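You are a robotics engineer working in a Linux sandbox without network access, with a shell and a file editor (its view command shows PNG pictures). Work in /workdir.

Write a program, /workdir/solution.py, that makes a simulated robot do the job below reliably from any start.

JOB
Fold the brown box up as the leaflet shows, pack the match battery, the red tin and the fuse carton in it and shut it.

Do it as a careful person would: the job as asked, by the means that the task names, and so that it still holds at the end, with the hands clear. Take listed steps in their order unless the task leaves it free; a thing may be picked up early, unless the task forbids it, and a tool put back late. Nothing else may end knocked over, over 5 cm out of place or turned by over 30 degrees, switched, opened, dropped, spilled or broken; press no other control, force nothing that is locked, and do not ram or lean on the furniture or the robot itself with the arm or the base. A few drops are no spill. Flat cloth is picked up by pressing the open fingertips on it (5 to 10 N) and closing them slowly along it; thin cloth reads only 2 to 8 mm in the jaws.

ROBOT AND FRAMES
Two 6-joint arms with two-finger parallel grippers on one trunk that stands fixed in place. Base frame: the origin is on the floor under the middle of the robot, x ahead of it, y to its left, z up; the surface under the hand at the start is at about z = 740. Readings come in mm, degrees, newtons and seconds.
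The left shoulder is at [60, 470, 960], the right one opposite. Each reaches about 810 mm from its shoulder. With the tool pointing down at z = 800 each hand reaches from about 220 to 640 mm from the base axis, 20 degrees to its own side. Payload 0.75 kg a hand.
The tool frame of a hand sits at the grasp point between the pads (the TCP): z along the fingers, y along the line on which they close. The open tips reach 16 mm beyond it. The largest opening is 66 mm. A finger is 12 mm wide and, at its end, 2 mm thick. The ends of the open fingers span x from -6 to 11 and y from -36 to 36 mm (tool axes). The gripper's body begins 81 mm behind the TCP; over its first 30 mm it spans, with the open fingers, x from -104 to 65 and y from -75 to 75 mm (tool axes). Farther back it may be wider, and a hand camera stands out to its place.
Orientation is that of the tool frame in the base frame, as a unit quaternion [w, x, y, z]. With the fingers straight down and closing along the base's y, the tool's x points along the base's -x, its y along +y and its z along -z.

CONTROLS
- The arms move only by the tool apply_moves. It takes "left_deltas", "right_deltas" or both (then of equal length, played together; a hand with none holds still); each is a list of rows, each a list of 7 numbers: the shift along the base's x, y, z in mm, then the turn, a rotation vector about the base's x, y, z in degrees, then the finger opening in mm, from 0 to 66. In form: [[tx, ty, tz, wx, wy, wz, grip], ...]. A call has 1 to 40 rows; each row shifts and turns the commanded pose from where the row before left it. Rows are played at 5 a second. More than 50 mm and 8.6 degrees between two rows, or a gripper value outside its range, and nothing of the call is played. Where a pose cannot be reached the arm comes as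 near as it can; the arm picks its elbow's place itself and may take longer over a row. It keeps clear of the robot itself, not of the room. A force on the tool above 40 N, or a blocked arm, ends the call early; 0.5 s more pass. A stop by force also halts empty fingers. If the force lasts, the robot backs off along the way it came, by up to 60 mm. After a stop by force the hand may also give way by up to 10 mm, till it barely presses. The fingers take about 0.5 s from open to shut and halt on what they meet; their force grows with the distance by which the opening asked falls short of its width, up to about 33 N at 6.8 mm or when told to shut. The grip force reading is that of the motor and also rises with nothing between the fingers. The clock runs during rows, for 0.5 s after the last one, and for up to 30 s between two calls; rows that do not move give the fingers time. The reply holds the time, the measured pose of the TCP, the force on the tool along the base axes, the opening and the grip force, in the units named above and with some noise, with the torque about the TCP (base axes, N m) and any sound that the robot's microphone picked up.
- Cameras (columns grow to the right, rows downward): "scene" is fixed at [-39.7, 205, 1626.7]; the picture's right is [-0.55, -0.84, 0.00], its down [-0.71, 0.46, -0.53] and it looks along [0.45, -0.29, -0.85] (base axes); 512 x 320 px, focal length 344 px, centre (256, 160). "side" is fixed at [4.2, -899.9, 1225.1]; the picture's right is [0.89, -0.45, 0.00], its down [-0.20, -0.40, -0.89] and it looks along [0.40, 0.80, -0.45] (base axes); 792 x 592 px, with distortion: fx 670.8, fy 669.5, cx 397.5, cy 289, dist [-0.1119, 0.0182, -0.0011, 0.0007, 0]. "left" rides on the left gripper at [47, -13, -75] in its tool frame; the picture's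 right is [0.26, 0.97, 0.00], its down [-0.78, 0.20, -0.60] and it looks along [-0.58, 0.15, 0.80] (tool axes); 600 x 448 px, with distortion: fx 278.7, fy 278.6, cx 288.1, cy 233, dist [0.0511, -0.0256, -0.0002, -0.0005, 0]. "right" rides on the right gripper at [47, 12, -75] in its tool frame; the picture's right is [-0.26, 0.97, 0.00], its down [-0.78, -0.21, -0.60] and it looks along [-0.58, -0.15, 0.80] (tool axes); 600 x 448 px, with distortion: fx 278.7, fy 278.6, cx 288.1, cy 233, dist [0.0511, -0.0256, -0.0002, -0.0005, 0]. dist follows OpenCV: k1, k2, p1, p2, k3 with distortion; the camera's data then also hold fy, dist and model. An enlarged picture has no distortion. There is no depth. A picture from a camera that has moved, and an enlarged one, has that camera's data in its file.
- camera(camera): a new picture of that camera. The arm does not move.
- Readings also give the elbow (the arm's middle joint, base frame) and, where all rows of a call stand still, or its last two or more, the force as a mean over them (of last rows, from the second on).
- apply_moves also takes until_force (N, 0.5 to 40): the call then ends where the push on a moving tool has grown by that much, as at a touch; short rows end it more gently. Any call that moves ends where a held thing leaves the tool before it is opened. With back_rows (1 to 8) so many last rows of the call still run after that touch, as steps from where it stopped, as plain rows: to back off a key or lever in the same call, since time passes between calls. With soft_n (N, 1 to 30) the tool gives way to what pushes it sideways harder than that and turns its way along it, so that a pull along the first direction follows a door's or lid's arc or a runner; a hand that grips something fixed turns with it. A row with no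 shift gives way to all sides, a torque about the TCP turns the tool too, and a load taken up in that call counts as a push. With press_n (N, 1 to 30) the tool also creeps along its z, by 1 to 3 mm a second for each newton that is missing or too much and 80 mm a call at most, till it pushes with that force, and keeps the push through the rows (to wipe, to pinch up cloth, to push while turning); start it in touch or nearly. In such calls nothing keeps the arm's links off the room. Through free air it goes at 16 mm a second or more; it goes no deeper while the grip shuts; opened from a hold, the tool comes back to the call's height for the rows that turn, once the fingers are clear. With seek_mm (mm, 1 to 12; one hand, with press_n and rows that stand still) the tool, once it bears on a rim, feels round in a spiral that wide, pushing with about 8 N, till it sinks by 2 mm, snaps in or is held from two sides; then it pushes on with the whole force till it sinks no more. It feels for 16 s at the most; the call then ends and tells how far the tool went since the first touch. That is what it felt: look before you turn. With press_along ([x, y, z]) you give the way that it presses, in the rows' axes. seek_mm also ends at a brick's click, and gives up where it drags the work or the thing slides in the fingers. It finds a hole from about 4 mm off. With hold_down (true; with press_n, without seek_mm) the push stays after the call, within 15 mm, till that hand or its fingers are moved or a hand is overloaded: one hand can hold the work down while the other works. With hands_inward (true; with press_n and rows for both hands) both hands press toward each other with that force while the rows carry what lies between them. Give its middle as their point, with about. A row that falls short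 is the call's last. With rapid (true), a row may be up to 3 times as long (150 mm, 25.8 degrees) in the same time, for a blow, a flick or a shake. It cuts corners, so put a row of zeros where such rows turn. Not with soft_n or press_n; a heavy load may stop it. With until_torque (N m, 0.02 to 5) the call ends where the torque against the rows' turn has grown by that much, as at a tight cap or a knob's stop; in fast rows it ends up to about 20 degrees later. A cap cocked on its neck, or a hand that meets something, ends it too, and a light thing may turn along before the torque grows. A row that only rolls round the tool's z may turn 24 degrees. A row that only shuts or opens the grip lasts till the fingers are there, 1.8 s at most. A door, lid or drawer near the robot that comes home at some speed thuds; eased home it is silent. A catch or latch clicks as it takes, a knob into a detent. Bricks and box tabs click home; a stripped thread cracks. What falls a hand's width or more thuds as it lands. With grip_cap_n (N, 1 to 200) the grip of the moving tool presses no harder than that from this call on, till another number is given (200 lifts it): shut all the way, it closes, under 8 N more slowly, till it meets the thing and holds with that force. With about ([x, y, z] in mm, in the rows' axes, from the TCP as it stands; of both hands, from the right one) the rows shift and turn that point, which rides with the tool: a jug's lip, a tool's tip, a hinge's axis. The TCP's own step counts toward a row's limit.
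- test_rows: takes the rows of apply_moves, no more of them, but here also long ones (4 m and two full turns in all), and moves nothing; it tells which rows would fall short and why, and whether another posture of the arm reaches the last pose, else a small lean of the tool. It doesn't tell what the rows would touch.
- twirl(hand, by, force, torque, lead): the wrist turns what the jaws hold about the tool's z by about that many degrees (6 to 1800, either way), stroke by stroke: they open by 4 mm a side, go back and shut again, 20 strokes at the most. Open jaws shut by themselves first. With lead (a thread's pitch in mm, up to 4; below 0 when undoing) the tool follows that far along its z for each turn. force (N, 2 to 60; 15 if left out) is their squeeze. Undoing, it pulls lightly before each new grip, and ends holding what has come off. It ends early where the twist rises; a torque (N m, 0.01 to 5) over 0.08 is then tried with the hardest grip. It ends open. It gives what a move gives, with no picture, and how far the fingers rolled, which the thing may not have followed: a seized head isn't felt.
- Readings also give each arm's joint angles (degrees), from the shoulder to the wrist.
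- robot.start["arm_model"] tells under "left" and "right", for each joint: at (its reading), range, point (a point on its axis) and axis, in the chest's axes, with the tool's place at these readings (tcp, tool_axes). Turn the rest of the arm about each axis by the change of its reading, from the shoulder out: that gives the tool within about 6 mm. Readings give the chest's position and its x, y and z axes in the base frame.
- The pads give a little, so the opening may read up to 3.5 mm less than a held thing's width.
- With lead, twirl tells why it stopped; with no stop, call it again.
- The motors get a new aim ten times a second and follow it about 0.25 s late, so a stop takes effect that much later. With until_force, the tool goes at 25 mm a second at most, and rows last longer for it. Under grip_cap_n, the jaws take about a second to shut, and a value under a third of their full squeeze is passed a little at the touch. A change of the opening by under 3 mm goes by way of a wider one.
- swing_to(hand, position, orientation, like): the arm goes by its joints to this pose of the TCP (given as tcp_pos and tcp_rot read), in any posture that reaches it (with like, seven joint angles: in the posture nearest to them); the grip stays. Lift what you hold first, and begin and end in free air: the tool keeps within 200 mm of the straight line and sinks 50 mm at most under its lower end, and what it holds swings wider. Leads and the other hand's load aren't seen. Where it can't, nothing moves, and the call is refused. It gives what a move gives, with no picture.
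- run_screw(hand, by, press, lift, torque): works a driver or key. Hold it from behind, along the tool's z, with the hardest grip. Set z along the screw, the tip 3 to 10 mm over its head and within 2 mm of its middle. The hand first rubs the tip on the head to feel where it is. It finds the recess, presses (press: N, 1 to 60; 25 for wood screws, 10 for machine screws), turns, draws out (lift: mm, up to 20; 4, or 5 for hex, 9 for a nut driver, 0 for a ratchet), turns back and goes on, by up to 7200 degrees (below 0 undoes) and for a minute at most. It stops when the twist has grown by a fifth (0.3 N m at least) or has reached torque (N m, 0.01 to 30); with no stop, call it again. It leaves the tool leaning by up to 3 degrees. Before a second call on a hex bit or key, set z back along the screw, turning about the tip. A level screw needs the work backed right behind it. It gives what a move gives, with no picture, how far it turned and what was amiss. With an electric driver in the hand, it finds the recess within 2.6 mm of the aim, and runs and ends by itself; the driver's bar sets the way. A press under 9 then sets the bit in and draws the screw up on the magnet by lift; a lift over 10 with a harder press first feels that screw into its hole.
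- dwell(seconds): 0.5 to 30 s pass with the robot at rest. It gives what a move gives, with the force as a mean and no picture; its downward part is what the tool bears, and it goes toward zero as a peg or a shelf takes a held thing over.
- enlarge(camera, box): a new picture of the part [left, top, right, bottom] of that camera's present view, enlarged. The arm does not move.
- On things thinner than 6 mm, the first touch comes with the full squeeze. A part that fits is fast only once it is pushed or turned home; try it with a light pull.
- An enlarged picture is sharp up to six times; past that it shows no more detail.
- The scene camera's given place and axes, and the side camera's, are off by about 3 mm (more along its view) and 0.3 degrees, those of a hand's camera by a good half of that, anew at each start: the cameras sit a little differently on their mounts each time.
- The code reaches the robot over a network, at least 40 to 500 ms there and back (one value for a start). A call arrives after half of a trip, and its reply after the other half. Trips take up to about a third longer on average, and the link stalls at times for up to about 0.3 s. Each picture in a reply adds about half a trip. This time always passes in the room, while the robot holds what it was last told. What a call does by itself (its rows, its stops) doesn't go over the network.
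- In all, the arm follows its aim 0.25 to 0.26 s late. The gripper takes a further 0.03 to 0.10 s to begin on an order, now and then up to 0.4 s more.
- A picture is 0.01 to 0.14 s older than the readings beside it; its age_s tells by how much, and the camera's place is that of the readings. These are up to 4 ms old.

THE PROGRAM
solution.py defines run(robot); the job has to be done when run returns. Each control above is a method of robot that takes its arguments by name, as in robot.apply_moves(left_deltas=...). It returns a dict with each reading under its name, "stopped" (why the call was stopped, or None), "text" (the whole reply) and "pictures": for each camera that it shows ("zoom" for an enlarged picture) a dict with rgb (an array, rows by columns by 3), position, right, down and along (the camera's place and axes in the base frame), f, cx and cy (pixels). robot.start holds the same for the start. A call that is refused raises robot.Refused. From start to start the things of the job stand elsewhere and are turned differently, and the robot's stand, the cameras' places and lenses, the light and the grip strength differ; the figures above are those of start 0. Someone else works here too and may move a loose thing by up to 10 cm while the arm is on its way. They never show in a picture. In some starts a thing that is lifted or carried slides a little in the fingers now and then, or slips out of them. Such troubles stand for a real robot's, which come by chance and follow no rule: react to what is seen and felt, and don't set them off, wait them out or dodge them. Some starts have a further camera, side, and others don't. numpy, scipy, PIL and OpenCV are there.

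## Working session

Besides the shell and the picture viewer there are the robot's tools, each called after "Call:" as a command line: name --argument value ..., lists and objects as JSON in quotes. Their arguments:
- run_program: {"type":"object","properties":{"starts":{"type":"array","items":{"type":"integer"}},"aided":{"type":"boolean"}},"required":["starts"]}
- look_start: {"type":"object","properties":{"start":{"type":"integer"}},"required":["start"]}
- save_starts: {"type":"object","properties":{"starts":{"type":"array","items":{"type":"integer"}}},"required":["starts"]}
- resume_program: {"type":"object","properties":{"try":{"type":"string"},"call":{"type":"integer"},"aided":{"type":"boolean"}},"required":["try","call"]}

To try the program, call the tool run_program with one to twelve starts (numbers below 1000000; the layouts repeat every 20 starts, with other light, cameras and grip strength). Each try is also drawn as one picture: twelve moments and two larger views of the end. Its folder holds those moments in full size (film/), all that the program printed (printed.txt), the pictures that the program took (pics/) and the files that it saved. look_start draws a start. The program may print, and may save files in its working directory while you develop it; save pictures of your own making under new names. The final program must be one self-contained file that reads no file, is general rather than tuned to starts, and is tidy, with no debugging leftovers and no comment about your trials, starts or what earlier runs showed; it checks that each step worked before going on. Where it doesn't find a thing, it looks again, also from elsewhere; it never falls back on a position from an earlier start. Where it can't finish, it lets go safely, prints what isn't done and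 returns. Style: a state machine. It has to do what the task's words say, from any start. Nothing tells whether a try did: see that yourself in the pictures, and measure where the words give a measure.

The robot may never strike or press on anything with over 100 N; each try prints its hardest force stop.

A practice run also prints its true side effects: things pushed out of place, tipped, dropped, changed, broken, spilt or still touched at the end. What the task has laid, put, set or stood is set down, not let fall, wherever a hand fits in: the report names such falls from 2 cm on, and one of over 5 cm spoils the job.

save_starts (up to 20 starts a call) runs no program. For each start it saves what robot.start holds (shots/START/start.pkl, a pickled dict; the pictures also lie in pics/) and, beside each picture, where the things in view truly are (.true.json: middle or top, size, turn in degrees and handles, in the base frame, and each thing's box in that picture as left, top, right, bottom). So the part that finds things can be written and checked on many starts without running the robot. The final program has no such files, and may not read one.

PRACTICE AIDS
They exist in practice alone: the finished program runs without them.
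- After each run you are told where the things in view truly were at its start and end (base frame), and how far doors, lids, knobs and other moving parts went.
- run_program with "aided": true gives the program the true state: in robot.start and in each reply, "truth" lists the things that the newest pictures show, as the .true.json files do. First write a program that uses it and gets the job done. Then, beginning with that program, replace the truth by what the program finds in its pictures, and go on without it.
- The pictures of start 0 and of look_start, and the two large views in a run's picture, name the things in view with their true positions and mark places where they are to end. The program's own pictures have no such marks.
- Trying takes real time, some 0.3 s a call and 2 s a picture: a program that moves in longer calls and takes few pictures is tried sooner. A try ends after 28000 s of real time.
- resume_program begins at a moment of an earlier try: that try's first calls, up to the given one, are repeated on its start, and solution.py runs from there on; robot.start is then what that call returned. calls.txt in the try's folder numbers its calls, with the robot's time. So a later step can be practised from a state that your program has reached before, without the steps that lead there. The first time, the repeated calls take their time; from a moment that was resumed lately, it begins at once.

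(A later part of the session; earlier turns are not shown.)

Call:
run_program --starts '[53,54,55,57,48,67,47,46]' --aided true

```text
start 53: the program ran to its end; ended at 764 s after 513 calls; force stops 2, the hardest at 40 N; side effects: none; picture: runs/095_start53/film.png
truly, at the start (base frame, mm): brown box middle [311.0, -270.0, 741.0], turned -180.0 degrees; match battery middle [381.0, 145.0, 749.0], turned 28.0 degrees; brown box inside top [311.0, -272.0, 743.0], turned -180.0 degrees; red tin middle [346.0, 19.0, 751.0], turned -180.0 degrees; fuse carton middle [515.0, -48.0, 750.0], turned 100.0 degrees; brown box inner wall middle [310.0, -101.0, 741.0], turned to -0.0 degrees (shut 90.0, open 0.0); brown box back wall middle [311.0, -383.0, 741.0], turned to -0.0 degrees (shut 90.0, open 0.0); brown box wall top middle [310.0, -129.0, 741.0], turned to -0.0 degrees (shut 90.0, open 0.0); brown box left back ear middle [438.0, -382.0, 741.0], turned to 0.0 degrees (shut 90.0, open 0.0); brown box front wall middle [311.0, -158.0, 741.0], turned to -0.0 degrees (shut 90.0, open 0.0); brown box left side middle [438.0, -270.0, 741.0], turned to 0.0 degrees (shut 90.0, open 0.0); brown box lid middle [312.0, -490.0, 741.0], turned to 0.0 degrees (shut 90.0, open 0.0); brown box left front ear middle [438.0, -157.0, 741.0], turned to -0.0 degrees (shut 90.0, open 0.0); brown box left lid wing middle [429.0, -493.0, 741.0], turned to 0.0 degrees (shut 90.0, open 0.0); brown box right lid wing middle [195.0, -493.0, 741.0], turned to 0.0 degrees (shut 90.0, open 0.0); brown box lid flap middle [312.0, -592.0, 741.0], turned to 0.0 degrees (shut 90.0, open 0.0)
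truly, at the end (base frame, mm): brown box middle [375.0, 1.0, 741.0], turned 175.0 degrees; match battery middle [375.0, 268.0, 749.0], turned 88.0 degrees; brown box inside top [375.0, 0.0, 743.0], turned 175.0 degrees; red tin middle [527.0, 266.0, 751.0], turned -179.0 degrees; fuse carton middle [268.0, 266.0, 750.0], turned -179.0 degrees; brown box wall top middle [382.0, 85.0, 793.0], turned to 80.8 degrees (shut 90.0, open 0.0); brown box right back ear middle [294.0, -79.0, 768.0], turned to 82.9 degrees (shut 90.0, open 0.0); brown box right side middle [273.0, 10.0, 767.0], turned to 88.8 degrees (shut 90.0, open 0.0); brown box left back ear middle [441.0, -92.0, 768.0], turned to 82.0 degrees (shut 90.0, open 0.0); brown box inner wall middle [381.0, 81.0, 769.0], turned to 98.3 degrees (shut 90.0, open 0.0); brown box front wall middle [382.0, 88.0, 767.0], turned to 89.5 degrees (shut 90.0, open 0.0); brown box right front ear middle [309.0, 90.0, 768.0], turned to 89.6 degrees (shut 90.0, open 0.0); brown box left side middle [477.0, -7.0, 767.0], turned to 88.9 degrees (shut 90.0, open 0.0); brown box back wall middle [366.0, -111.0, 741.0], turned to 0.0 degrees (shut 90.0, open 0.0); brown box left front ear middle [454.0, 79.0, 768.0], turned to 89.6 degrees (shut 90.0, open 0.0); brown box lid middle [357.0, -217.0, 741.0], turned to -0.0 degrees (shut 90.0, open 0.0)
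truly, parts that move: brown box inner wall turns from 90 (shut) to 0 (open) degrees: -0 at the start, -0.1 to 125.2 on the way, 98.3 at the end; brown box back wall turns from 90 (shut) to 0 (open) degrees: -0 at the start, -1.5 to 0.8 on the way, 0 at the end; brown box wall top turns from 90 (shut) to 0 (open) degrees: -0 at the start, -0.8 to 82.5 on the way, 80.8 at the end; brown box left back ear turns from 90 (shut) to 0 (open) degrees: 0 at the start, -17.7 to 158.6 on the way, 82 at the end; brown box front wall turns from 90 (shut) to 0 (open) degrees: -0 at the start, -6.5 to 90.5 on the way, 89.5 at the end; brown box left side turns from 90 (shut) to 0 (open) degrees: 0 at the start, 0 to 144.9 on the way, 88.9 at the end; brown box lid turns from 90 (shut) to 0 (open) degrees: 0 at the start, -0.5 to 0.5 on the way, -0 at the end; brown box left front ear turns from 90 (shut) to 0 (open) degrees: -0 at the start, -17.5 to 158.9 on the way, 89.6 at the end
At 0 s: find the blank
At 48 s: make room for folding
At 95 s: make room for folding
At 116 s: make room for folding
At 136 s: make room for folding
At 156 s: make room for folding
At 156 s: raise the far side wall
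At 236 s: raise the far side wall
At 294 s: raise the far side wall
At 294 s: raise the near side wall
At 379 s: raise the near side wall
At 420 s: raise the near side wall
At 479 s: turn the four ears in
At 592 s: crease the inner wall
At 657 s: roll the front wall over and lock it

start 54: the program ran to its end; ended at 668 s after 375 calls; force stops 2, the hardest at 40 N; side effects: none; picture: runs/095_start54/film.png
truly, at the start (base frame, mm): brown box middle [288.0, -121.0, 741.0], turned 166.0 degrees; match battery middle [254.0, 297.0, 749.0], turned -5.0 degrees; brown box inside top [288.0, -123.0, 743.0], turned 166.0 degrees; red tin middle [275.0, 155.0, 751.0], turned 15.0 degrees; fuse carton middle [390.0, 178.0, 750.0], turned 43.0 degrees; brown box left side middle [411.0, -152.0, 741.0], turned to 0.0 degrees (shut 90.0, open 0.0); brown box front wall middle [316.0, -12.0, 741.0], turned to -0.0 degrees (shut 90.0, open 0.0); brown box left front ear middle [439.0, -43.0, 741.0], turned to -0.0 degrees (shut 90.0, open 0.0); brown box wall top middle [323.0, 16.0, 741.0], turned to -0.0 degrees (shut 90.0, open 0.0); brown box back wall middle [260.0, -230.0, 741.0], turned to -0.0 degrees (shut 90.0, open 0.0); brown box inner wall middle [330.0, 43.0, 741.0], turned to -0.0 degrees (shut 90.0, open 0.0); brown box left back ear middle [384.0, -261.0, 741.0], turned to 0.0 degrees (shut 90.0, open 0.0); brown box right side middle [165.0, -89.0, 741.0], turned to 0.0 degrees (shut 90.0, open 0.0); brown box right front ear middle [193.0, 19.0, 741.0], turned to -0.0 degrees (shut 90.0, open 0.0); leaflet middle [632.0, -68.0, 873.0], turned -94.0 degrees; brown box lid middle [234.0, -333.0, 741.0], turned to 0.0 degrees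 (shut 90.0, open 0.0)
truly, at the end (base frame, mm): brown box middle [384.0, 0.0, 742.0], turned 175.0 degrees; match battery middle [254.0, 297.0, 749.0], turned -5.0 degrees; brown box inside top [384.0, -2.0, 743.0], turned 175.0 degrees; red tin middle [530.0, 264.0, 751.0], turned 14.0 degrees; fuse carton middle [384.0, 269.0, 750.0], turned -1.0 degrees; brown box wall top middle [391.0, 83.0, 793.0], turned to 87.7 degrees (shut 90.0, open 0.0); brown box right back ear middle [304.0, -81.0, 767.0], turned to 83.4 degrees (shut 90.0, open 0.0); brown box right side middle [283.0, 8.0, 767.0], turned to 89.4 degrees (shut 90.0, open 0.0); brown box inner wall middle [391.0, 79.0, 768.0], turned to 91.5 degrees (shut 90.0, open 0.0); brown box left back ear middle [450.0, -93.0, 767.0], turned to 83.2 degrees (shut 90.0, open 0.0); brown box front wall middle [391.0, 86.0, 767.0], turned to 89.4 degrees (shut 90.0, open 0.0); brown box right front ear middle [319.0, 89.0, 767.0], turned to 89.6 degrees (shut 90.0, open 0.0); brown box left side middle [486.0, -9.0, 767.0], turned to 89.4 degrees (shut 90.0, open 0.0); brown box back wall middle [375.0, -112.0, 742.0], turned to -0.1 degrees (shut 90.0, open 0.0); brown box left front ear middle [463.0, 77.0, 767.0], turned to 89.6 degrees (shut 90.0, open 0.0); leaflet middle [633.0, -68.0, 873.0], turned -94.0 degrees
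truly, parts that move: brown box left side turns from 90 (shut) to 0 (open) degrees: 0 at the start, 0 to 147.6 on the way, 89.4 at the end; brown box front wall turns from 90 (shut) to 0 (open) degrees: -0 at the start, -7.6 to 90.6 on the way, 89.4 at the end; brown box left front ear turns from 90 (shut) to 0 (open) degrees: -0 at the start, -25.7 to 158.5 on the way, 89.6 at the end; brown box wall top turns from 90 (shut) to 0 (open) degrees: -0 at the start, -0.7 to 89.7 on the way, 87.7 at the end; brown box back wall turns from 90 (shut) to 0 (open) degrees: -0 at the start, -1.6 to 1.9 on the way, -0.1 at the end; brown box inner wall turns from 90 (shut) to 0 (open) degrees: -0 at the start, -0.1 to 130.9 on the way, 91.5 at the end; brown box left back ear turns from 90 (shut) to 0 (open) degrees: 0 at the start, -25.9 to 160.2 on the way, 83.2 at the end; brown box right side turns from 90 (shut) to 0 (open) degrees: 0 at the start, 0 to 149 on the way, 89.4 at the end
At 0 s: find the blank
At 60 s: make room for folding
At 120 s: make room for folding
At 141 s: make room for folding
At 141 s: raise the far side wall
At 226 s: raise the near side wall
At 335 s: turn the four ears in
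At 469 s: crease the inner wall
At 539 s: roll the front wall over and lock it

start 55: the program ran to its end; ended at 610 s after 401 calls; force stops 1, the hardest at 40 N; side effects: none; picture: runs/095_start55/film.png
truly, at the start (base frame, mm): brown box middle [316.0, -6.0, 741.0], turned 174.0 degrees; match battery middle [346.0, 224.0, 749.0], turned -81.0 degrees; brown box inside top [316.0, -8.0, 743.0], turned 174.0 degrees; red tin middle [516.0, 372.0, 751.0], turned 127.0 degrees; fuse carton middle [517.0, 255.0, 750.0], turned 170.0 degrees; brown box left side middle [442.0, -19.0, 741.0], turned to 0.0 degrees (shut 90.0, open 0.0); brown box back wall middle [304.0, -118.0, 741.0], turned to -0.0 degrees (shut 90.0, open 0.0); brown box front wall middle [327.0, 106.0, 741.0], turned to -0.0 degrees (shut 90.0, open 0.0); brown box left back ear middle [431.0, -130.0, 741.0], turned to 0.0 degrees (shut 90.0, open 0.0); brown box left front ear middle [453.0, 93.0, 741.0], turned to -0.0 degrees (shut 90.0, open 0.0); brown box wall top middle [330.0, 134.0, 741.0], turned to -0.0 degrees (shut 90.0, open 0.0); brown box right side middle [189.0, 7.0, 741.0], turned to 0.0 degrees (shut 90.0, open 0.0); brown box inner wall middle [333.0, 163.0, 741.0], turned to -0.0 degrees (shut 90.0, open 0.0); brown box right back ear middle [178.0, -104.0, 741.0], turned to 0.0 degrees (shut 90.0, open 0.0); brown box right front ear middle [201.0, 119.0, 741.0], turned to -0.0 degrees (shut 90.0, open 0.0); brown box lid middle [294.0, -224.0, 741.0], turned to 0.0 degrees (shut 90.0, open 0.0)
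truly, at the end (base frame, mm): brown box middle [386.0, 0.0, 741.0], turned 175.0 degrees; match battery middle [275.0, 267.0, 749.0], turned -89.0 degrees; brown box inside top [386.0, -1.0, 743.0], turned 175.0 degrees; red tin middle [516.0, 372.0, 751.0], turned 127.0 degrees; fuse carton middle [517.0, 255.0, 750.0], turned 170.0 degrees; brown box wall top middle [393.0, 83.0, 793.0], turned to 89.8 degrees (shut 90.0, open 0.0); brown box right back ear middle [306.0, -80.0, 767.0], turned to 83.1 degrees (shut 90.0, open 0.0); brown box right side middle [285.0, 9.0, 767.0], turned to 89.4 degrees (shut 90.0, open 0.0); brown box inner wall middle [393.0, 80.0, 767.0], turned to 89.4 degrees (shut 90.0, open 0.0); brown box left back ear middle [453.0, -92.0, 767.0], turned to 82.7 degrees (shut 90.0, open 0.0); brown box front wall middle [393.0, 87.0, 767.0], turned to 89.4 degrees (shut 90.0, open 0.0); brown box right front ear middle [321.0, 89.0, 767.0], turned to 89.6 degrees (shut 90.0, open 0.0); brown box left side middle [488.0, -8.0, 767.0], turned to 89.4 degrees (shut 90.0, open 0.0); brown box back wall middle [377.0, -112.0, 742.0], turned to 0.0 degrees (shut 90.0, open 0.0); brown box left front ear middle [465.0, 77.0, 767.0], turned to 89.6 degrees (shut 90.0, open 0.0); brown box lid middle [369.0, -218.0, 742.0], turned to -0.0 degrees (shut 90.0, open 0.0)
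truly, parts that move: brown box left side turns from 90 (shut) to 0 (open) degrees: 0 at the start, 0 to 153.2 on the way, 89.4 at the end; brown box back wall turns from 90 (shut) to 0 (open) degrees: -0 at the start, -1.6 to 1 on the way, 0 at the end; brown box front wall turns from 90 (shut) to 0 (open) degrees: -0 at the start, -4.4 to 90.5 on the way, 89.4 at the end; brown box left back ear turns from 90 (shut) to 0 (open) degrees: 0 at the start, -45.1 to 161.1 on the way, 82.7 at the end; brown box left front ear turns from 90 (shut) to 0 (open) degrees: -0 at the start, -44.8 to 156.9 on the way, 89.6 at the end; brown box wall top turns from 90 (shut) to 0 (open) degrees: -0 at the start, -1.1 to 91.7 on the way, 89.8 at the end; brown box right side turns from 90 (shut) to 0 (open) degrees: 0 at the start, 0 to 155.4 on the way, 89.4 at the end; brown box inner wall turns from 90 (shut) to 0 (open) degrees: -0 at the start, -0.1 to 130.2 on the way, 89.4 at the end
At 0 s: find the blank
At 50 s: make room for folding
At 118 s: make room for folding
At 118 s: raise the far side wall
At 191 s: raise the near side wall
At 282 s: raise the near side wall
At 325 s: turn the four ears in
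At 439 s: crease the inner wall
At 506 s: roll the front wall over and lock it

start 57: the program ran to its end; ended at 619 s after 412 calls; force stops 2, the hardest at 43 N; side effects: none; picture: runs/095_start57/film.png
truly, at the start (base frame, mm): brown box middle [431.0, -230.0, 741.0], turned 159.0 degrees; match battery middle [319.0, 161.0, 749.0], turned -108.0 degrees; brown box inside top [430.0, -232.0, 743.0], turned 159.0 degrees; red tin middle [365.0, 40.0, 751.0], turned -36.0 degrees; fuse carton middle [468.0, 88.0, 750.0], turned -73.0 degrees; brown box back wall middle [391.0, -335.0, 741.0], turned to -0.0 degrees (shut 90.0, open 0.0); brown box right back ear middle [272.0, -288.0, 741.0], turned to 0.0 degrees (shut 90.0, open 0.0); brown box right side middle [312.0, -184.0, 741.0], turned to 0.0 degrees (shut 90.0, open 0.0); brown box right front ear middle [353.0, -79.0, 741.0], turned to -0.0 degrees (shut 90.0, open 0.0); brown box lid middle [352.0, -434.0, 741.0], turned to 0.0 degrees (shut 90.0, open 0.0); brown box right lid wing middle [242.0, -395.0, 741.0], turned to 0.0 degrees (shut 90.0, open 0.0); brown box inner wall middle [492.0, -72.0, 741.0], turned to -0.0 degrees (shut 90.0, open 0.0); brown box left back ear middle [509.0, -380.0, 741.0], turned to 0.0 degrees (shut 90.0, open 0.0); brown box front wall middle [472.0, -125.0, 741.0], turned to -0.0 degrees (shut 90.0, open 0.0); brown box wall top middle [482.0, -98.0, 741.0], turned to -0.0 degrees (shut 90.0, open 0.0); brown box left side middle [550.0, -276.0, 741.0], turned to 0.0 degrees (shut 90.0, open 0.0)
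truly, at the end (base frame, mm): brown box middle [371.0, 7.0, 742.0], turned 177.0 degrees; match battery middle [278.0, 274.0, 749.0], turned -90.0 degrees; brown box inside top [371.0, 5.0, 743.0], turned 177.0 degrees; red tin middle [521.0, 269.0, 751.0], turned -36.0 degrees; fuse carton middle [411.0, 272.0, 750.0], turned 0.0 degrees; brown box wall top middle [376.0, 91.0, 793.0], turned to 86.4 degrees (shut 90.0, open 0.0); brown box right back ear middle [292.0, -75.0, 767.0], turned to 83.1 degrees (shut 90.0, open 0.0); brown box right side middle [269.0, 13.0, 767.0], turned to 89.1 degrees (shut 90.0, open 0.0); brown box left back ear middle [439.0, -84.0, 767.0], turned to 82.4 degrees (shut 90.0, open 0.0); brown box inner wall middle [376.0, 87.0, 768.0], turned to 92.7 degrees (shut 90.0, open 0.0); brown box front wall middle [376.0, 94.0, 767.0], turned to 89.4 degrees (shut 90.0, open 0.0); brown box left side middle [473.0, 1.0, 767.0], turned to 89.1 degrees (shut 90.0, open 0.0); brown box right front ear middle [303.0, 95.0, 767.0], turned to 89.6 degrees (shut 90.0, open 0.0); brown box back wall middle [364.0, -105.0, 742.0], turned to -0.0 degrees (shut 90.0, open 0.0); brown box left front ear middle [448.0, 86.0, 767.0], turned to 89.6 degrees (shut 90.0, open 0.0); brown box lid middle [358.0, -212.0, 741.0], turned to 0.0 degrees (shut 90.0, open 0.0)
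truly, parts that move: brown box back wall turns from 90 (shut) to 0 (open) degrees: -0 at the start, -1.6 to 1.8 on the way, -0 at the end; brown box right back ear turns from 90 (shut) to 0 (open) degrees: 0 at the start, -24.3 to 161.2 on the way, 83.1 at the end; brown box right side turns from 90 (shut) to 0 (open) degrees: 0 at the start, 0 to 147 on the way, 89.1 at the end; brown box right front ear turns from 90 (shut) to 0 (open) degrees: -0 at the start, -24.1 to 161.2 on the way, 89.6 at the end; brown box lid turns from 90 (shut) to 0 (open) degrees: 0 at the start, -0.6 to 0.5 on the way, 0 at the end; brown box right lid wing turns from 90 (shut) to 0 (open) degrees: 0 at the start, 0 to 0.7 on the way, 0.7 at the end; brown box inner wall turns from 90 (shut) to 0 (open) degrees: -0 at the start, -0.1 to 122.7 on the way, 92.7 at the end; brown box left back ear turns from 90 (shut) to 0 (open) degrees: 0 at the start, -23.9 to 159 on the way, 82.4 at the end
At 0 s: find the blank
At 52 s: make room for folding
Setback: the match battery was missed
At 94 s: make room for folding
At 112 s: make room for folding
At 131 s: make room for folding
At 150 s: make room for folding
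At 150 s: raise the far side wall
At 225 s: raise the near side wall
At 268 s: raise the near side wall
At 338 s: raise the near side wall
At 338 s: turn the four ears in
At 456 s: crease the inner wall
At 516 s: roll the front wall over and lock it

start 48: the program ran to its end; ended at 634 s after 425 calls; force stops 2, the hardest at 40 N; side effects: none; picture: runs/095_start48/film.png
truly, at the start (base frame, mm): brown box middle [348.0, -199.0, 741.0], turned 160.0 degrees; match battery middle [484.0, 245.0, 749.0], turned 120.0 degrees; brown box inside top [348.0, -201.0, 743.0], turned 160.0 degrees; red tin middle [374.0, 103.0, 751.0], turned 156.0 degrees; fuse carton middle [557.0, 69.0, 750.0], turned -101.0 degrees; brown box front wall middle [386.0, -93.0, 741.0], turned to -0.0 degrees (shut 90.0, open 0.0); brown box wall top middle [395.0, -66.0, 741.0], turned to -0.0 degrees (shut 90.0, open 0.0); brown box right side middle [228.0, -157.0, 741.0], turned to 0.0 degrees (shut 90.0, open 0.0); brown box right front ear middle [266.0, -51.0, 741.0], turned to -0.0 degrees (shut 90.0, open 0.0); brown box inner wall middle [405.0, -40.0, 741.0], turned to -0.0 degrees (shut 90.0, open 0.0); brown box back wall middle [311.0, -305.0, 741.0], turned to -0.0 degrees (shut 90.0, open 0.0); brown box left side middle [468.0, -242.0, 741.0], turned to 0.0 degrees (shut 90.0, open 0.0); brown box left front ear middle [506.0, -136.0, 741.0], turned to -0.0 degrees (shut 90.0, open 0.0); brown box right back ear middle [191.0, -262.0, 741.0], turned to 0.0 degrees (shut 90.0, open 0.0); brown box left back ear middle [431.0, -347.0, 741.0], turned to 0.0 degrees (shut 90.0, open 0.0); brown box lid middle [275.0, -406.0, 741.0], turned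 to 0.0 degrees (shut 90.0, open 0.0)
truly, at the end (base frame, mm): brown box middle [366.0, 1.0, 742.0], turned 174.0 degrees; match battery middle [488.0, 271.0, 749.0], turned 90.0 degrees; brown box inside top [366.0, -1.0, 743.0], turned 174.0 degrees; red tin middle [269.0, 266.0, 751.0], turned 157.0 degrees; fuse carton middle [369.0, 270.0, 750.0], turned 180.0 degrees; brown box wall top middle [375.0, 84.0, 792.0], turned to 92.1 degrees (shut 90.0, open 0.0); brown box right back ear middle [285.0, -78.0, 767.0], turned to 83.2 degrees (shut 90.0, open 0.0); brown box right side middle [265.0, 11.0, 767.0], turned to 89.7 degrees (shut 90.0, open 0.0); brown box left back ear middle [431.0, -93.0, 767.0], turned to 82.4 degrees (shut 90.0, open 0.0); brown box inner wall middle [374.0, 80.0, 767.0], turned to 87.1 degrees (shut 90.0, open 0.0); brown box left side middle [468.0, -9.0, 767.0], turned to 89.7 degrees (shut 90.0, open 0.0); brown box front wall middle [375.0, 88.0, 767.0], turned to 89.4 degrees (shut 90.0, open 0.0); brown box right front ear middle [303.0, 91.0, 767.0], turned to 89.6 degrees (shut 90.0, open 0.0); brown box left front ear middle [446.0, 77.0, 767.0], turned to 89.6 degrees (shut 90.0, open 0.0); brown box back wall middle [355.0, -111.0, 742.0], turned to -0.0 degrees (shut 90.0, open 0.0); brown box lid middle [345.0, -217.0, 741.0], turned to 0.0 degrees (shut 90.0, open 0.0)
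truly, parts that move: brown box front wall turns from 90 (shut) to 0 (open) degrees: -0 at the start, -5.6 to 90.6 on the way, 89.4 at the end; brown box wall top turns from 90 (shut) to 0 (open) degrees: -0 at the start, -0.9 to 93.9 on the way, 92.1 at the end; brown box right side turns from 90 (shut) to 0 (open) degrees: 0 at the start, 0 to 154.2 on the way, 89.7 at the end; brown box right front ear turns from 90 (shut) to 0 (open) degrees: -0 at the start, -46.1 to 159 on the way, 89.6 at the end; brown box inner wall turns from 90 (shut) to 0 (open) degrees: -0 at the start, -0.1 to 124.6 on the way, 87.1 at the end; brown box back wall turns from 90 (shut) to 0 (open) degrees: -0 at the start, -1.4 to 0.4 on the way, -0 at the end; brown box left side turns from 90 (shut) to 0 (open) degrees: 0 at the start, 0 to 149.9 on the way, 89.7 at the end; brown box left front ear turns from 90 (shut) to 0 (open) degrees: -0 at the start, -31 to 159.2 on the way, 89.6 at the end
At 0 s: find the blank
At 53 s: make room for folding
Setback: the match battery was missed
At 92 s: make room for folding
At 117 s: make room for folding
At 133 s: make room for folding
At 147 s: make room for folding
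At 167 s: make room for folding
At 167 s: raise the far side wall
At 256 s: raise the near side wall
At 353 s: turn the four ears in
At 465 s: crease the inner wall
At 534 s: roll the front wall over and lock it

start 67: the program ran to its end; ended at 766 s after 542 calls; force stops 4, the hardest at 51 N; side effects: none; picture: runs/095_start67/film.png
truly, at the start (base frame, mm): brown box middle [311.0, -202.0, 741.0], turned -174.0 degrees; match battery middle [366.0, 228.0, 749.0], turned 105.0 degrees; brown box inside top [311.0, -204.0, 743.0], turned -174.0 degrees; red tin middle [369.0, 91.0, 751.0], turned 26.0 degrees; fuse carton middle [461.0, 89.0, 750.0], turned -163.0 degrees; brown box left side middle [437.0, -190.0, 741.0], turned to 0.0 degrees (shut 90.0, open 0.0); brown box left back ear middle [448.0, -301.0, 741.0], turned to 0.0 degrees (shut 90.0, open 0.0); brown box back wall middle [322.0, -314.0, 741.0], turned to -0.0 degrees (shut 90.0, open 0.0); brown box left front ear middle [426.0, -78.0, 741.0], turned to -0.0 degrees (shut 90.0, open 0.0); brown box front wall middle [300.0, -91.0, 741.0], turned to -0.0 degrees (shut 90.0, open 0.0); brown box inner wall middle [294.0, -34.0, 741.0], turned to -0.0 degrees (shut 90.0, open 0.0); brown box left lid wing middle [449.0, -412.0, 741.0], turned to 0.0 degrees (shut 90.0, open 0.0); brown box wall top middle [297.0, -62.0, 741.0], turned to -0.0 degrees (shut 90.0, open 0.0); brown box lid middle [333.0, -420.0, 741.0], turned to 0.0 degrees (shut 90.0, open 0.0); leaflet middle [702.0, -125.0, 873.0], turned -81.0 degrees; brown box right side middle [184.0, -215.0, 741.0], turned to 0.0 degrees (shut 90.0, open 0.0)
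truly, at the end (base frame, mm): brown box middle [382.0, 7.0, 742.0], turned 178.0 degrees; match battery middle [269.0, 269.0, 749.0], turned 90.0 degrees; brown box inside top [382.0, 6.0, 743.0], turned 178.0 degrees; red tin middle [529.0, 269.0, 751.0], turned 27.0 degrees; fuse carton middle [411.0, 269.0, 750.0], turned 180.0 degrees; brown box wall top middle [386.0, 91.0, 793.0], turned to 89.8 degrees (shut 90.0, open 0.0); brown box right back ear middle [305.0, -76.0, 767.0], turned to 82.5 degrees (shut 90.0, open 0.0); brown box right side middle [281.0, 12.0, 767.0], turned to 89.4 degrees (shut 90.0, open 0.0); brown box left back ear middle [452.0, -83.0, 767.0], turned to 82.4 degrees (shut 90.0, open 0.0); brown box inner wall middle [386.0, 87.0, 767.0], turned to 89.4 degrees (shut 90.0, open 0.0); brown box front wall middle [386.0, 94.0, 767.0], turned to 89.4 degrees (shut 90.0, open 0.0); brown box left side middle [484.0, 3.0, 767.0], turned to 89.7 degrees (shut 90.0, open 0.0); brown box right front ear middle [314.0, 94.0, 767.0], turned to 89.6 degrees (shut 90.0, open 0.0); brown box back wall middle [378.0, -105.0, 742.0], turned to -0.1 degrees (shut 90.0, open 0.0); brown box left front ear middle [458.0, 88.0, 767.0], turned to 89.6 degrees (shut 90.0, open 0.0); brown box lid middle [373.0, -212.0, 741.0], turned to 0.0 degrees (shut 90.0, open 0.0)
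truly, parts that move: brown box left side turns from 90 (shut) to 0 (open) degrees: 0 at the start, 0 to 148.7 on the way, 89.7 at the end; brown box left back ear turns from 90 (shut) to 0 (open) degrees: 0 at the start, -27.9 to 160.7 on the way, 82.4 at the end; brown box back wall turns from 90 (shut) to 0 (open) degrees: -0 at the start, -1.5 to 2 on the way, -0.1 at the end; brown box left front ear turns from 90 (shut) to 0 (open) degrees: -0 at the start, -27.8 to 157.4 on the way, 89.6 at the end; brown box front wall turns from 90 (shut) to 0 (open) degrees: -0 at the start, -5.2 to 90.6 on the way, 89.4 at the end; brown box inner wall turns from 90 (shut) to 0 (open) degrees: -0 at the start, -0.1 to 127 on the way, 89.4 at the end; brown box left lid wing turns from 90 (shut) to 0 (open) degrees: 0 at the start, 0 to 0.3 on the way, 0.2 at the end; brown box wall top turns from 90 (shut) to 0 (open) degrees: -0 at the start, -0.9 to 91.5 on the way, 89.8 at the end
At 0 s: find the blank
At 49 s: make room for folding
At 90 s: make room for folding
At 109 s: make room for folding
At 125 s: make room for folding
At 125 s: raise the far side wall
At 196 s: raise the far side wall
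At 250 s: raise the far side wall
At 306 s: raise the near side wall
At 392 s: turn the four ears in
At 504 s: crease the inner wall
At 569 s: roll the front wall over and lock it
At 670 s: roll the front wall over and lock it

start 47: the program ran to its end; ended at 756 s after 408 calls; force stops 3, the hardest at 42 N; side effects: none; picture: runs/095_start47/film.png
truly, at the start (base frame, mm): brown box middle [311.0, -202.0, 741.0], turned -174.0 degrees; match battery middle [366.0, 228.0, 749.0], turned 105.0 degrees; brown box inside top [311.0, -204.0, 743.0], turned -174.0 degrees; red tin middle [369.0, 91.0, 751.0], turned 26.0 degrees; fuse carton middle [461.0, 89.0, 750.0], turned -163.0 degrees; brown box left back ear middle [448.0, -301.0, 741.0], turned to 0.0 degrees (shut 90.0, open 0.0); brown box left lid wing middle [449.0, -412.0, 741.0], turned to 0.0 degrees (shut 90.0, open 0.0); brown box left side middle [437.0, -190.0, 741.0], turned to 0.0 degrees (shut 90.0, open 0.0); brown box back wall middle [322.0, -314.0, 741.0], turned to -0.0 degrees (shut 90.0, open 0.0); brown box lid middle [333.0, -420.0, 741.0], turned to 0.0 degrees (shut 90.0, open 0.0); brown box inner wall middle [294.0, -34.0, 741.0], turned to -0.0 degrees (shut 90.0, open 0.0); brown box wall top middle [297.0, -62.0, 741.0], turned to -0.0 degrees (shut 90.0, open 0.0); brown box front wall middle [300.0, -91.0, 741.0], turned to -0.0 degrees (shut 90.0, open 0.0); brown box lid flap middle [343.0, -522.0, 741.0], turned to 0.0 degrees (shut 90.0, open 0.0); leaflet middle [702.0, -125.0, 873.0], turned -81.0 degrees; brown box left front ear middle [426.0, -78.0, 741.0], turned to -0.0 degrees (shut 90.0, open 0.0)
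truly, at the end (base frame, mm): brown box middle [371.0, 0.0, 742.0], turned 174.0 degrees; match battery middle [270.0, 269.0, 749.0], turned 86.0 degrees; brown box inside top [371.0, -2.0, 743.0], turned 174.0 degrees; red tin middle [528.0, 268.0, 751.0], turned 27.0 degrees; fuse carton middle [409.0, 271.0, 750.0], turned 180.0 degrees; brown box wall top middle [381.0, 83.0, 792.0], turned to 92.6 degrees (shut 90.0, open 0.0); brown box right back ear middle [289.0, -77.0, 767.0], turned to 84.5 degrees (shut 90.0, open 0.0); brown box right side middle [270.0, 12.0, 767.0], turned to 89.7 degrees (shut 90.0, open 0.0); brown box left back ear middle [434.0, -94.0, 767.0], turned to 83.9 degrees (shut 90.0, open 0.0); brown box inner wall middle [380.0, 79.0, 767.0], turned to 86.6 degrees (shut 90.0, open 0.0); brown box front wall middle [381.0, 86.0, 767.0], turned to 89.5 degrees (shut 90.0, open 0.0); brown box left side middle [472.0, -11.0, 767.0], turned to 89.7 degrees (shut 90.0, open 0.0); brown box right front ear middle [309.0, 91.0, 767.0], turned to 89.6 degrees (shut 90.0, open 0.0); brown box left front ear middle [453.0, 75.0, 767.0], turned to 89.6 degrees (shut 90.0, open 0.0); brown box back wall middle [359.0, -111.0, 742.0], turned to -0.1 degrees (shut 90.0, open 0.0); brown box lid middle [347.0, -218.0, 741.0], turned to 0.1 degrees (shut 90.0, open 0.0)
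truly, parts that move: brown box left back ear turns from 90 (shut) to 0 (open) degrees: 0 at the start, -25.1 to 160.2 on the way, 83.9 at the end; brown box left lid wing turns from 90 (shut) to 0 (open) degrees: 0 at the start, 0 to 0.2 on the way, 0.1 at the end; brown box left side turns from 90 (shut) to 0 (open) degrees: 0 at the start, 0 to 147.6 on the way, 89.7 at the end; brown box back wall turns from 90 (shut) to 0 (open) degrees: -0 at the start, -1.6 to 0.4 on the way, -0.1 at the end; brown box lid turns from 90 (shut) to 0 (open) degrees: 0 at the start, -0.5 to 0.3 on the way, 0.1 at the end; brown box inner wall turns from 90 (shut) to 0 (open) degrees: -0 at the start, -0.1 to 125 on the way, 86.6 at the end; brown box wall top turns from 90 (shut) to 0 (open) degrees: -0 at the start, -0.7 to 94.5 on the way, 92.6 at the end; brown box front wall turns from 90 (shut) to 0 (open) degrees: -0 at the start, -3.5 to 90.5 on the way, 89.5 at the end
At 0 s: find the blank
At 64 s: make room for folding
At 123 s: make room for folding
At 146 s: make room for folding
At 168 s: make room for folding
At 168 s: raise the far side wall
At 261 s: raise the near side wall
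At 311 s: raise the near side wall
At 394 s: turn the four ears in
At 533 s: crease the inner wall
At 628 s: roll the front wall over and lock it

start 46: the program ran to its end; ended at 682 s after 426 calls; force stops 1, the hardest at 40 N; side effects: none; picture: runs/095_start46/film.png
truly, at the start (base frame, mm): brown box middle [337.0, -123.0, 741.0], turned 159.0 degrees; match battery middle [333.0, 186.0, 749.0], turned 7.0 degrees; brown box inside top [337.0, -125.0, 743.0], turned 159.0 degrees; red tin middle [429.0, 151.0, 751.0], turned -1.0 degrees; fuse carton middle [506.0, 171.0, 750.0], turned -179.0 degrees; brown box inner wall middle [397.0, 35.0, 741.0], turned to -0.0 degrees (shut 90.0, open 0.0); brown box wall top middle [387.0, 9.0, 741.0], turned to -0.0 degrees (shut 90.0, open 0.0); brown box right front ear middle [258.0, 27.0, 741.0], turned to -0.0 degrees (shut 90.0, open 0.0); brown box front wall middle [377.0, -18.0, 741.0], turned to -0.0 degrees (shut 90.0, open 0.0); brown box right side middle [218.0, -78.0, 741.0], turned to 0.0 degrees (shut 90.0, open 0.0); brown box right back ear middle [179.0, -183.0, 741.0], turned to 0.0 degrees (shut 90.0, open 0.0); brown box back wall middle [297.0, -228.0, 741.0], turned to -0.0 degrees (shut 90.0, open 0.0); brown box left front ear middle [496.0, -63.0, 741.0], turned to -0.0 degrees (shut 90.0, open 0.0); brown box left side middle [456.0, -168.0, 741.0], turned to 0.0 degrees (shut 90.0, open 0.0); brown box right lid wing middle [149.0, -290.0, 741.0], turned to 0.0 degrees (shut 90.0, open 0.0); brown box lid middle [260.0, -328.0, 741.0], turned to -0.0 degrees (shut 90.0, open 0.0)
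truly, at the end (base frame, mm): brown box middle [372.0, 1.0, 742.0], turned 175.0 degrees; match battery middle [273.0, 268.0, 749.0], turned 89.0 degrees; brown box inside top [372.0, -1.0, 743.0], turned 175.0 degrees; red tin middle [412.0, 267.0, 751.0], turned -1.0 degrees; fuse carton middle [533.0, 266.0, 750.0], turned -179.0 degrees; brown box wall top middle [379.0, 84.0, 792.0], turned to 91.6 degrees (shut 90.0, open 0.0); brown box right back ear middle [292.0, -79.0, 767.0], turned to 83.7 degrees (shut 90.0, open 0.0); brown box right side middle [270.0, 9.0, 767.0], turned to 89.6 degrees (shut 90.0, open 0.0); brown box left back ear middle [438.0, -93.0, 767.0], turned to 80.3 degrees (shut 90.0, open 0.0); brown box inner wall middle [378.0, 80.0, 767.0], turned to 87.6 degrees (shut 90.0, open 0.0); brown box left side middle [473.0, -7.0, 767.0], turned to 89.6 degrees (shut 90.0, open 0.0); brown box front wall middle [379.0, 88.0, 767.0], turned to 89.4 degrees (shut 90.0, open 0.0); brown box right front ear middle [306.0, 90.0, 767.0], turned to 89.6 degrees (shut 90.0, open 0.0); brown box left front ear middle [451.0, 78.0, 767.0], turned to 89.6 degrees (shut 90.0, open 0.0); brown box back wall middle [362.0, -111.0, 742.0], turned to -0.1 degrees (shut 90.0, open 0.0); brown box lid middle [354.0, -217.0, 741.0], turned to 0.0 degrees (shut 90.0, open 0.0)
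truly, parts that move: brown box inner wall turns from 90 (shut) to 0 (open) degrees: -0 at the start, -0.1 to 123.5 on the way, 87.6 at the end; brown box wall top turns from 90 (shut) to 0 (open) degrees: -0 at the start, -0.7 to 93.3 on the way, 91.6 at the end; brown box right front ear turns from 90 (shut) to 0 (open) degrees: -0 at the start, -29.1 to 160.2 on the way, 89.6 at the end; brown box front wall turns from 90 (shut) to 0 (open) degrees: -0 at the start, -4.6 to 91.9 on the way, 89.4 at the end; brown box right side turns from 90 (shut) to 0 (open) degrees: 0 at the start, 0 to 149.4 on the way, 89.6 at the end; brown box right back ear turns from 90 (shut) to 0 (open) degrees: 0 at the start, -12.2 to 161.8 on the way, 83.7 at the end; brown box back wall turns from 90 (shut) to 0 (open) degrees: -0 at the start, -1.5 to 0.5 on the way, -0.1 at the end; brown box left front ear turns from 90 (shut) to 0 (open) degrees: -0 at the start, -10.7 to 157.2 on the way, 89.6 at the end
At 0 s: find the blank
At 57 s: make room for folding
At 112 s: make room for folding
At 131 s: make room for folding
At 149 s: make room for folding
At 149 s: raise the far side wall
At 178 s: raise the far side wall
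At 203 s: raise the far side wall
At 296 s: raise the far side wall
At 296 s: raise the near side wall
At 387 s: turn the four ears in
At 512 s: crease the inner wall
At 574 s: roll the front wall over and lock it
```

```bash
cd /workdir; python3 my/rolls.py 095 | grep -v "nfe \|  gap \|   fs \|heard" | cut -c1-120
```

```text
## runs/095_start46 est-true -2.8 1.6 0.8 fs 78 ns 86
   front   78   78   85   91   91   91   91   91   91   91   91   91
     top    4    9    9    9    9    9   14   23   36   48   57   59
   inner   51   71   77   81   84   95  119  119  124  124  122  122
     ffe   86   86   89   97   97   97   90   90   90   90   90   90
      Fz    4    0    2   10   19   25    9    9   11    4    4    1
     407 655.1 R press 36 [-84.9  80.8  56.2] F [ 5. 14. 26.] g 10.3 1.3 inner:118 top:61 | 372 0 -5
     408 656.4 L draw [52.9 81.  16.5] F [ 5. -5. 13.] g 8.8 13.9 inner:108 top:72 fs:88 | 372 0 -5
     410 658.8 R press 42 [-84.3  80.   53.4] F [ 0.  0. 36.] g 10.4 0.8 inner:98 top:82 ns:89 | 372 0 -5
     412 661.4 R press 38 [-85.   80.5  53.2] F [1. 1. 4.] g 10.0 0.1 inner:91 top:90 | 372 0 -5
     413 662.9 L draw [52.4 81.9 14.5] F [ 7. -6. 14.] g 8.8 13.4  | 372 1 -5
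     415 665.3 R press 38 [-84.9  79.1  52.3] F [-0.  1. 28.] g 10.1 0.2  | 372 1 -5
     416 666.6 L draw [52.1 82.3 12.1] F [-3. -0. 17.] g 9.0 14.0 inner:88 top:93 | 372 1 -5
## runs/095_start47 est-true -1.9 -2.6 -0.5 fs 84 ns 87
   front   77   80   86   89   88   90   90   90   90   90   90   90
     top    4    7    9    9   10   10   17   27   39   52   58   58
   inner   57   75   81   91  109  122  122  125  125  121  121  121
     ffe   87   87   89   89   89   89   89   89   89   89   89   89
      Fz    3   -2    0    4    6    7   10    8    6    4    2    0
     389 724.7 R press 36 [-86.1  80.3  58.2] F [ 0.  4. 24.] g 10.0 0.8 fs:88 inner:119 top:61 ns:88 | 371 0 -6 tilt 1
     390 726.2 L draw [43.5 79.2  8. ] F [ 3. -2. 15.] g 8.5 17.4 inner:114 top:66 | 371 0 -6
     392 729.1 R press 42 [-86.1  78.6  55.5] F [ 1.  1. 38.] g 10.0 0.4 inner:98 top:82 | 371 0 -6
     394 732.0 R press 38 [-85.8  79.9  55. ] F [-1. -4. 39.] g 10.0 0.2 inner:93 top:88 | 371 0 -6 tilt 1
     395 733.6 L draw [43.8 79.4  5.2] F [-6.  6. 19.] g 8.5 17.2 inner:89 top:91 | 371 0 -6 tilt 1
     397 736.6 R press 38 [-85.7  79.8  55. ] F [ 0. -2.  5.] g 10.0 1.1 fs:90 inner:86 top:94 ns:90 | 371 0 -6 tilt 1
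     398 738.1 L draw [43.9 79.5  4.9] F [ 2. -0. 13.] g 8.5 17.5  | 371 0 -6 tilt 1
## runs/095_start48 est-true 3.1 -3.4 0.0 fs 83 ns 84
   front   78   80   84   84   87   90   90   90   90   90   90   90
     top    5    9    9   11   11   11   16   26   38   49   57   59
   inner   54   71   79   94  110  122  122  125  125  122  122  122
     ffe   87   87   87   87   89   89   89   89   89   89   89   89
      Fz    2   -2    1    6    6    8    8    9    8    5    5   -1
     406 610.1 R press 36 [-85.5  79.4  57.1] F [ 5. 13. 26.] g 10.1 0.2 top:63 ns:88 inner:116 fs:88 | 366 2 -6
     407 611.3 L draw [47.3 79.7  8.2] F [ 3. -4. 14.] g 9.2 9.6 top:78 inner:102 | 366 2 -5
     409 613.5 R press 42 [-85.   78.3  54.2] F [-3. -5. 35.] g 10.1 0.4 top:87 inner:93 | 366 2 -5
     411 615.6 R press 38 [-85.   79.4  54.1] F [-1.  0.  3.] g 9.5 0.0 top:91 inner:89 | 366 2 -5 tilt 1
     412 616.8 L draw [47.6 80.1  6.4] F [ 2. -0. 14.] g 8.8 9.2  | 366 2 -5
     414 619.0 R press 38 [-84.8  78.3  53.8] F [ 3. 10. 31.] g 9.6 0.1  | 366 2 -5
     415 620.2 L draw [47.7 80.   4.4] F [ 2. -3. 15.] g 9.0 10.4 top:94 ns:90 inner:87 fs:90 | 366 2 -5
## runs/095_start53 est-true 2.0 1.9 0.2 fs 82 ns 87
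   front   76   79   85   89   89   89   89   89   89   89   89   89
     top    5    8    8   10   10   14   19   27   41   50   59   59
   inner   56   74   78   89  105  112  122  125  122  122  121  121
     ffe   86   86   88   88   88   90   90   90   90   90   90   90
      Fz    2   -1    0    5    6   10    4    4    4    1    2    0
     493 738.1 R press 36 [-87.3  79.7  56.2] F [ 4. 11. 23.] g 10.1 1.1 inner:119 top:60 ns:88 | 375 1 -5 tilt 1
     494 739.3 L draw [51.8 85.4 11.2] F [ 5. -3. 11.] g 8.5 15.2 inner:116 top:64 | 375 1 -5
     496 741.6 R press 42 [-86.3  79.6  54.3] F [-4. -7. 38.] g 9.1 0.1 inner:101 top:80 | 375 1 -5
     497 742.4 L draw [51.8 85.5  9.3] F [ 1. -1.  4.] g 8.7 15.5  | 375 1 -5 tilt 1
     499 744.6 R press 38 [-86.3  79.   54.3] F [-1. -1. 26.] g 9.6 0.1  | 375 1 -5
     500 745.8 L draw [52.  85.5  9.2] F [-0.  0. 16.] g 8.7 14.4  | 375 1 -5
     502 748.0 R press 38 [-86.   79.   54.1] F [ 0.  2. 40.] g 9.5 0.0  | 375 1 -5
     503 749.3 L draw [52.3 85.5  8.5] F [-1.  1. 20.] g 8.7 15.0 inner:98 top:82 | 375 1 -5
## runs/095_start54 est-true 1.7 1.6 0.1 fs 85 ns 86
   front   77   77   84   86   86   90   90   90   90   90   90   90
     top    4    8    8   10   10   10   10   24   37   48   58   58
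   inner   56   78   84   97  113  127  131  131  128  124  122  122
     ffe   87   87   87   87   89   89   89   89   89   89   89   89
      Fz    2   -1    0    5    6    5    4    2    0    0    0   -1
     356 638.0 R press 36 [-87.1  77.7  55.7] F [ 2.  9. 24.] g 9.7 0.0 top:60 inner:119 ns:89 | 383 -2 -5 tilt 3
     357 639.5 L draw [52.6 85.7  7.2] F [ 7. -6. 12.] g 8.6 14.6 top:66 back:0 inner:114 | 384 -1 -4
     359 642.5 R press 42 [-86.   76.9  53.7] F [1. 1. 4.] g 9.4 0.1 top:80 inner:100 | 384 -1 -4
     361 645.2 R press 38 [-85.5  76.6  53.5] F [ -3. -10.  28.] g 9.7 0.0  | 384 -1 -4
     362 646.8 L draw [52.7 86.2  5.5] F [-1.  0. 13.] g 8.4 14.2  | 384 -1 -4
     364 649.5 R press 38 [-85.9  78.7  52.9] F [1. 0. 4.] g 9.8 0.5 top:90 inner:91 | 384 0 -4 tilt 1
     365 651.0 L draw [53.3 86.3  4.7] F [ 1. -2. 14.] g 8.5 14.3  | 384 0 -4 tilt 1
## runs/095_start55 est-true -2.8 -0.5 0.6 fs 84 ns 87
   front   79   82   88   90   87   90   90   90   90   90   90   90
     top    4    9    9   11   11   11   11   23   37   48   58   58
   inner   54   72   78   92  112  126  130  128  125  123  121  121
     ffe   87   87   89   89   89   89   89   89   89   89   89   89
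      Fz    4    0   -1    5    5    5    2    4    1    1    1   -1
     382 585.4 R press 36 [-86.9  78.7  56.3] F [-0.  6. 18.] g 10.7 0.7 top:61 inner:119 | 385 -1 -5 tilt 2
     383 586.6 L draw [54.5 84.1 11.1] F [ 6. -6. 12.] g 8.9 10.8 top:66 ns:88 inner:114 | 386 0 -5
     385 589.2 R press 42 [-85.7  78.6  53.9] F [0. 0. 4.] g 10.2 0.0 top:84 inner:97 | 386 0 -4 tilt 1
     387 591.4 R press 38 [-85.7  78.4  53.7] F [ 1.  2. 30.] g 10.5 0.1  | 386 1 -5
     388 592.5 L draw [54.7 85.2  8.6] F [ 1. -0. 11.] g 9.0 10.9  | 386 1 -5
     390 594.7 R press 38 [-85.3  79.1  52.9] F [-4. -5. 33.] g 10.1 0.0 top:89 inner:91 | 386 1 -5 tilt 1
     391 595.9 L draw [54.8 85.4  4.9] F [ 2. -3. 18.] g 8.8 11.1 fs:89 top:91 inner:89 | 386 1 -5 tilt 1
## runs/095_start57 est-true 6.8 -4.0 -0.3 fs 82 ns 84
   front   77   77   84   87   87   90   90   90   90   90   90   90
     top    5    8    8   10   10   10   19   31   40   48   58   58
   inner   55   74   79   91  107  116  116  116  122  122  122  121
     ffe   87   87   88   88   88   88   88   88   88   90   90   90
      Fz    2   -2    0    4    6   10   10   13    2    0    0   -1
     393 594.5 R press 36 [-86.7  80.   55.5] F [ 3.  8. 31.] g 9.8 0.3 inner:108 top:72 | 370 6 -4 tilt 3
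     394 595.8 L draw [54.2 85.9 11.4] F [-0.  2.  9.] g 9.0 10.3 back:0 inner:102 top:79 | 371 8 -3
     396 598.0 R press 42 [-85.   80.6  54.3] F [-0. -0.  3.] g 9.3 0.0 ns:89 inner:98 top:82 fs:89 | 371 8 -3 tilt 1
     398 600.2 R press 38 [-84.7  79.5  54. ] F [ 4.  9. 28.] g 9.7 0.3  | 371 8 -3
     399 601.4 L draw [54.6 85.8 10. ] F [-0.  1. 14.] g 9.0 11.1  | 371 8 -3
     401 603.7 R press 38 [-84.5  80.1  53.6] F [ 0. -2. 36.] g 9.5 0.0 inner:95 top:86 | 371 8 -3 tilt 1
     402 604.9 L draw [54.3 86.   4.5] F [-1. -1. 13.] g 9.2 11.2  | 371 8 -3 tilt 1
## runs/095_start67 est-true -1.3 -1.9 -0.5 fs 84 ns 84
   front   77   81   88   91   89   89   89   90   90   90   90   90
     top    4    7    7   11   11   11   19   23   37   49   58   58
   inner   56   74   76   86  109  119  119  127  125  123  123  121
     ffe   87   87   89   91   89   89   89   89   89   89   89   89
      Fz    2   -2   -1    4    5    6    8    7    4    4    1    0
     448 647.8 R press 36 [-85.9  76.5  55.4] F [ 5. 16. 22.] g 9.9 0.1 top:60 | 382 2 -6 tilt 1
     449 649.0 L draw [54.8 85.3 13.3] F [-4.  3. 14.] g 8.6 11.8  | 382 2 -6
     451 651.1 R press 42 [-84.8  78.1  55.8] F [-1. -2.  5.] g 10.6 0.7  | 382 2 -7 tilt 1
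     452 652.3 L draw [55.4 85.3 12.8] F [ 2.  0. 14.] g 8.7 12.3  | 382 2 -7
     454 654.3 R press 50 [-84.5  78.   55.7] F [-2. -6.  2.] g 9.9 0.7 inner:119 | 382 2 -7
     456 656.3 R press 58 [-84.6  78.1  55.6] F [-1. -2.  5.] g 10.0 0.0  | 382 2 -7
## runs/095_start67 est-true -1.8 -1.8 0.2 fs 87 ns 86
   front   73   69   69   72   76   76   81   88   88   90   90   90
     top   34   34   34   34   36   30   19   46   48   51   59   59
   inner   74   74   74   80   88   96  110  110  116  123  120  120
     ffe   87   87   87   87   89   89   89   89   89   89   89   89
      Fz    1   -5   -3    2    5   14   19    1    1    1   -1   -3
     522 741.8 R press 36 [-87.5  79.4  59. ] F [ 2.  6. 30.] g 9.6 0.0 back:-1 top:61 | 379 3 -5 tilt 3
     523 743.0 L draw [59.9 87.7 12.3] F [0. 2. 8.] g 8.6 18.8 inner:117 top:63 | 382 7 -3
     525 745.1 R press 42 [-85.6  79.7  56.9] F [ 1.  2. 36.] g 10.0 0.5 inner:108 top:72 | 382 7 -2 tilt 1
     526 746.3 L draw [59.4 88.6  9.6] F [ 7. -8. 16.] g 8.6 18.9 inner:95 top:86 | 382 8 -2 tilt 1
     528 748.3 R press 38 [-85.3  78.8  56. ] F [ 0. -1.  3.] g 10.0 0.5 inner:91 top:90 | 382 8 -2 tilt 1
     529 749.5 L draw [59.5 88.5  9.3] F [-3.  3. 12.] g 8.5 18.6  | 382 8 -2 tilt 1
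     531 751.6 R press 38 [-85.2  78.9  55.4] F [-3. -8. 32.] g 9.5 0.3  | 382 8 -3
     532 752.7 L draw [60.2 88.3  9. ] F [ 1. -2. 20.] g 8.5 19.0 top:91 | 382 8 -3
```

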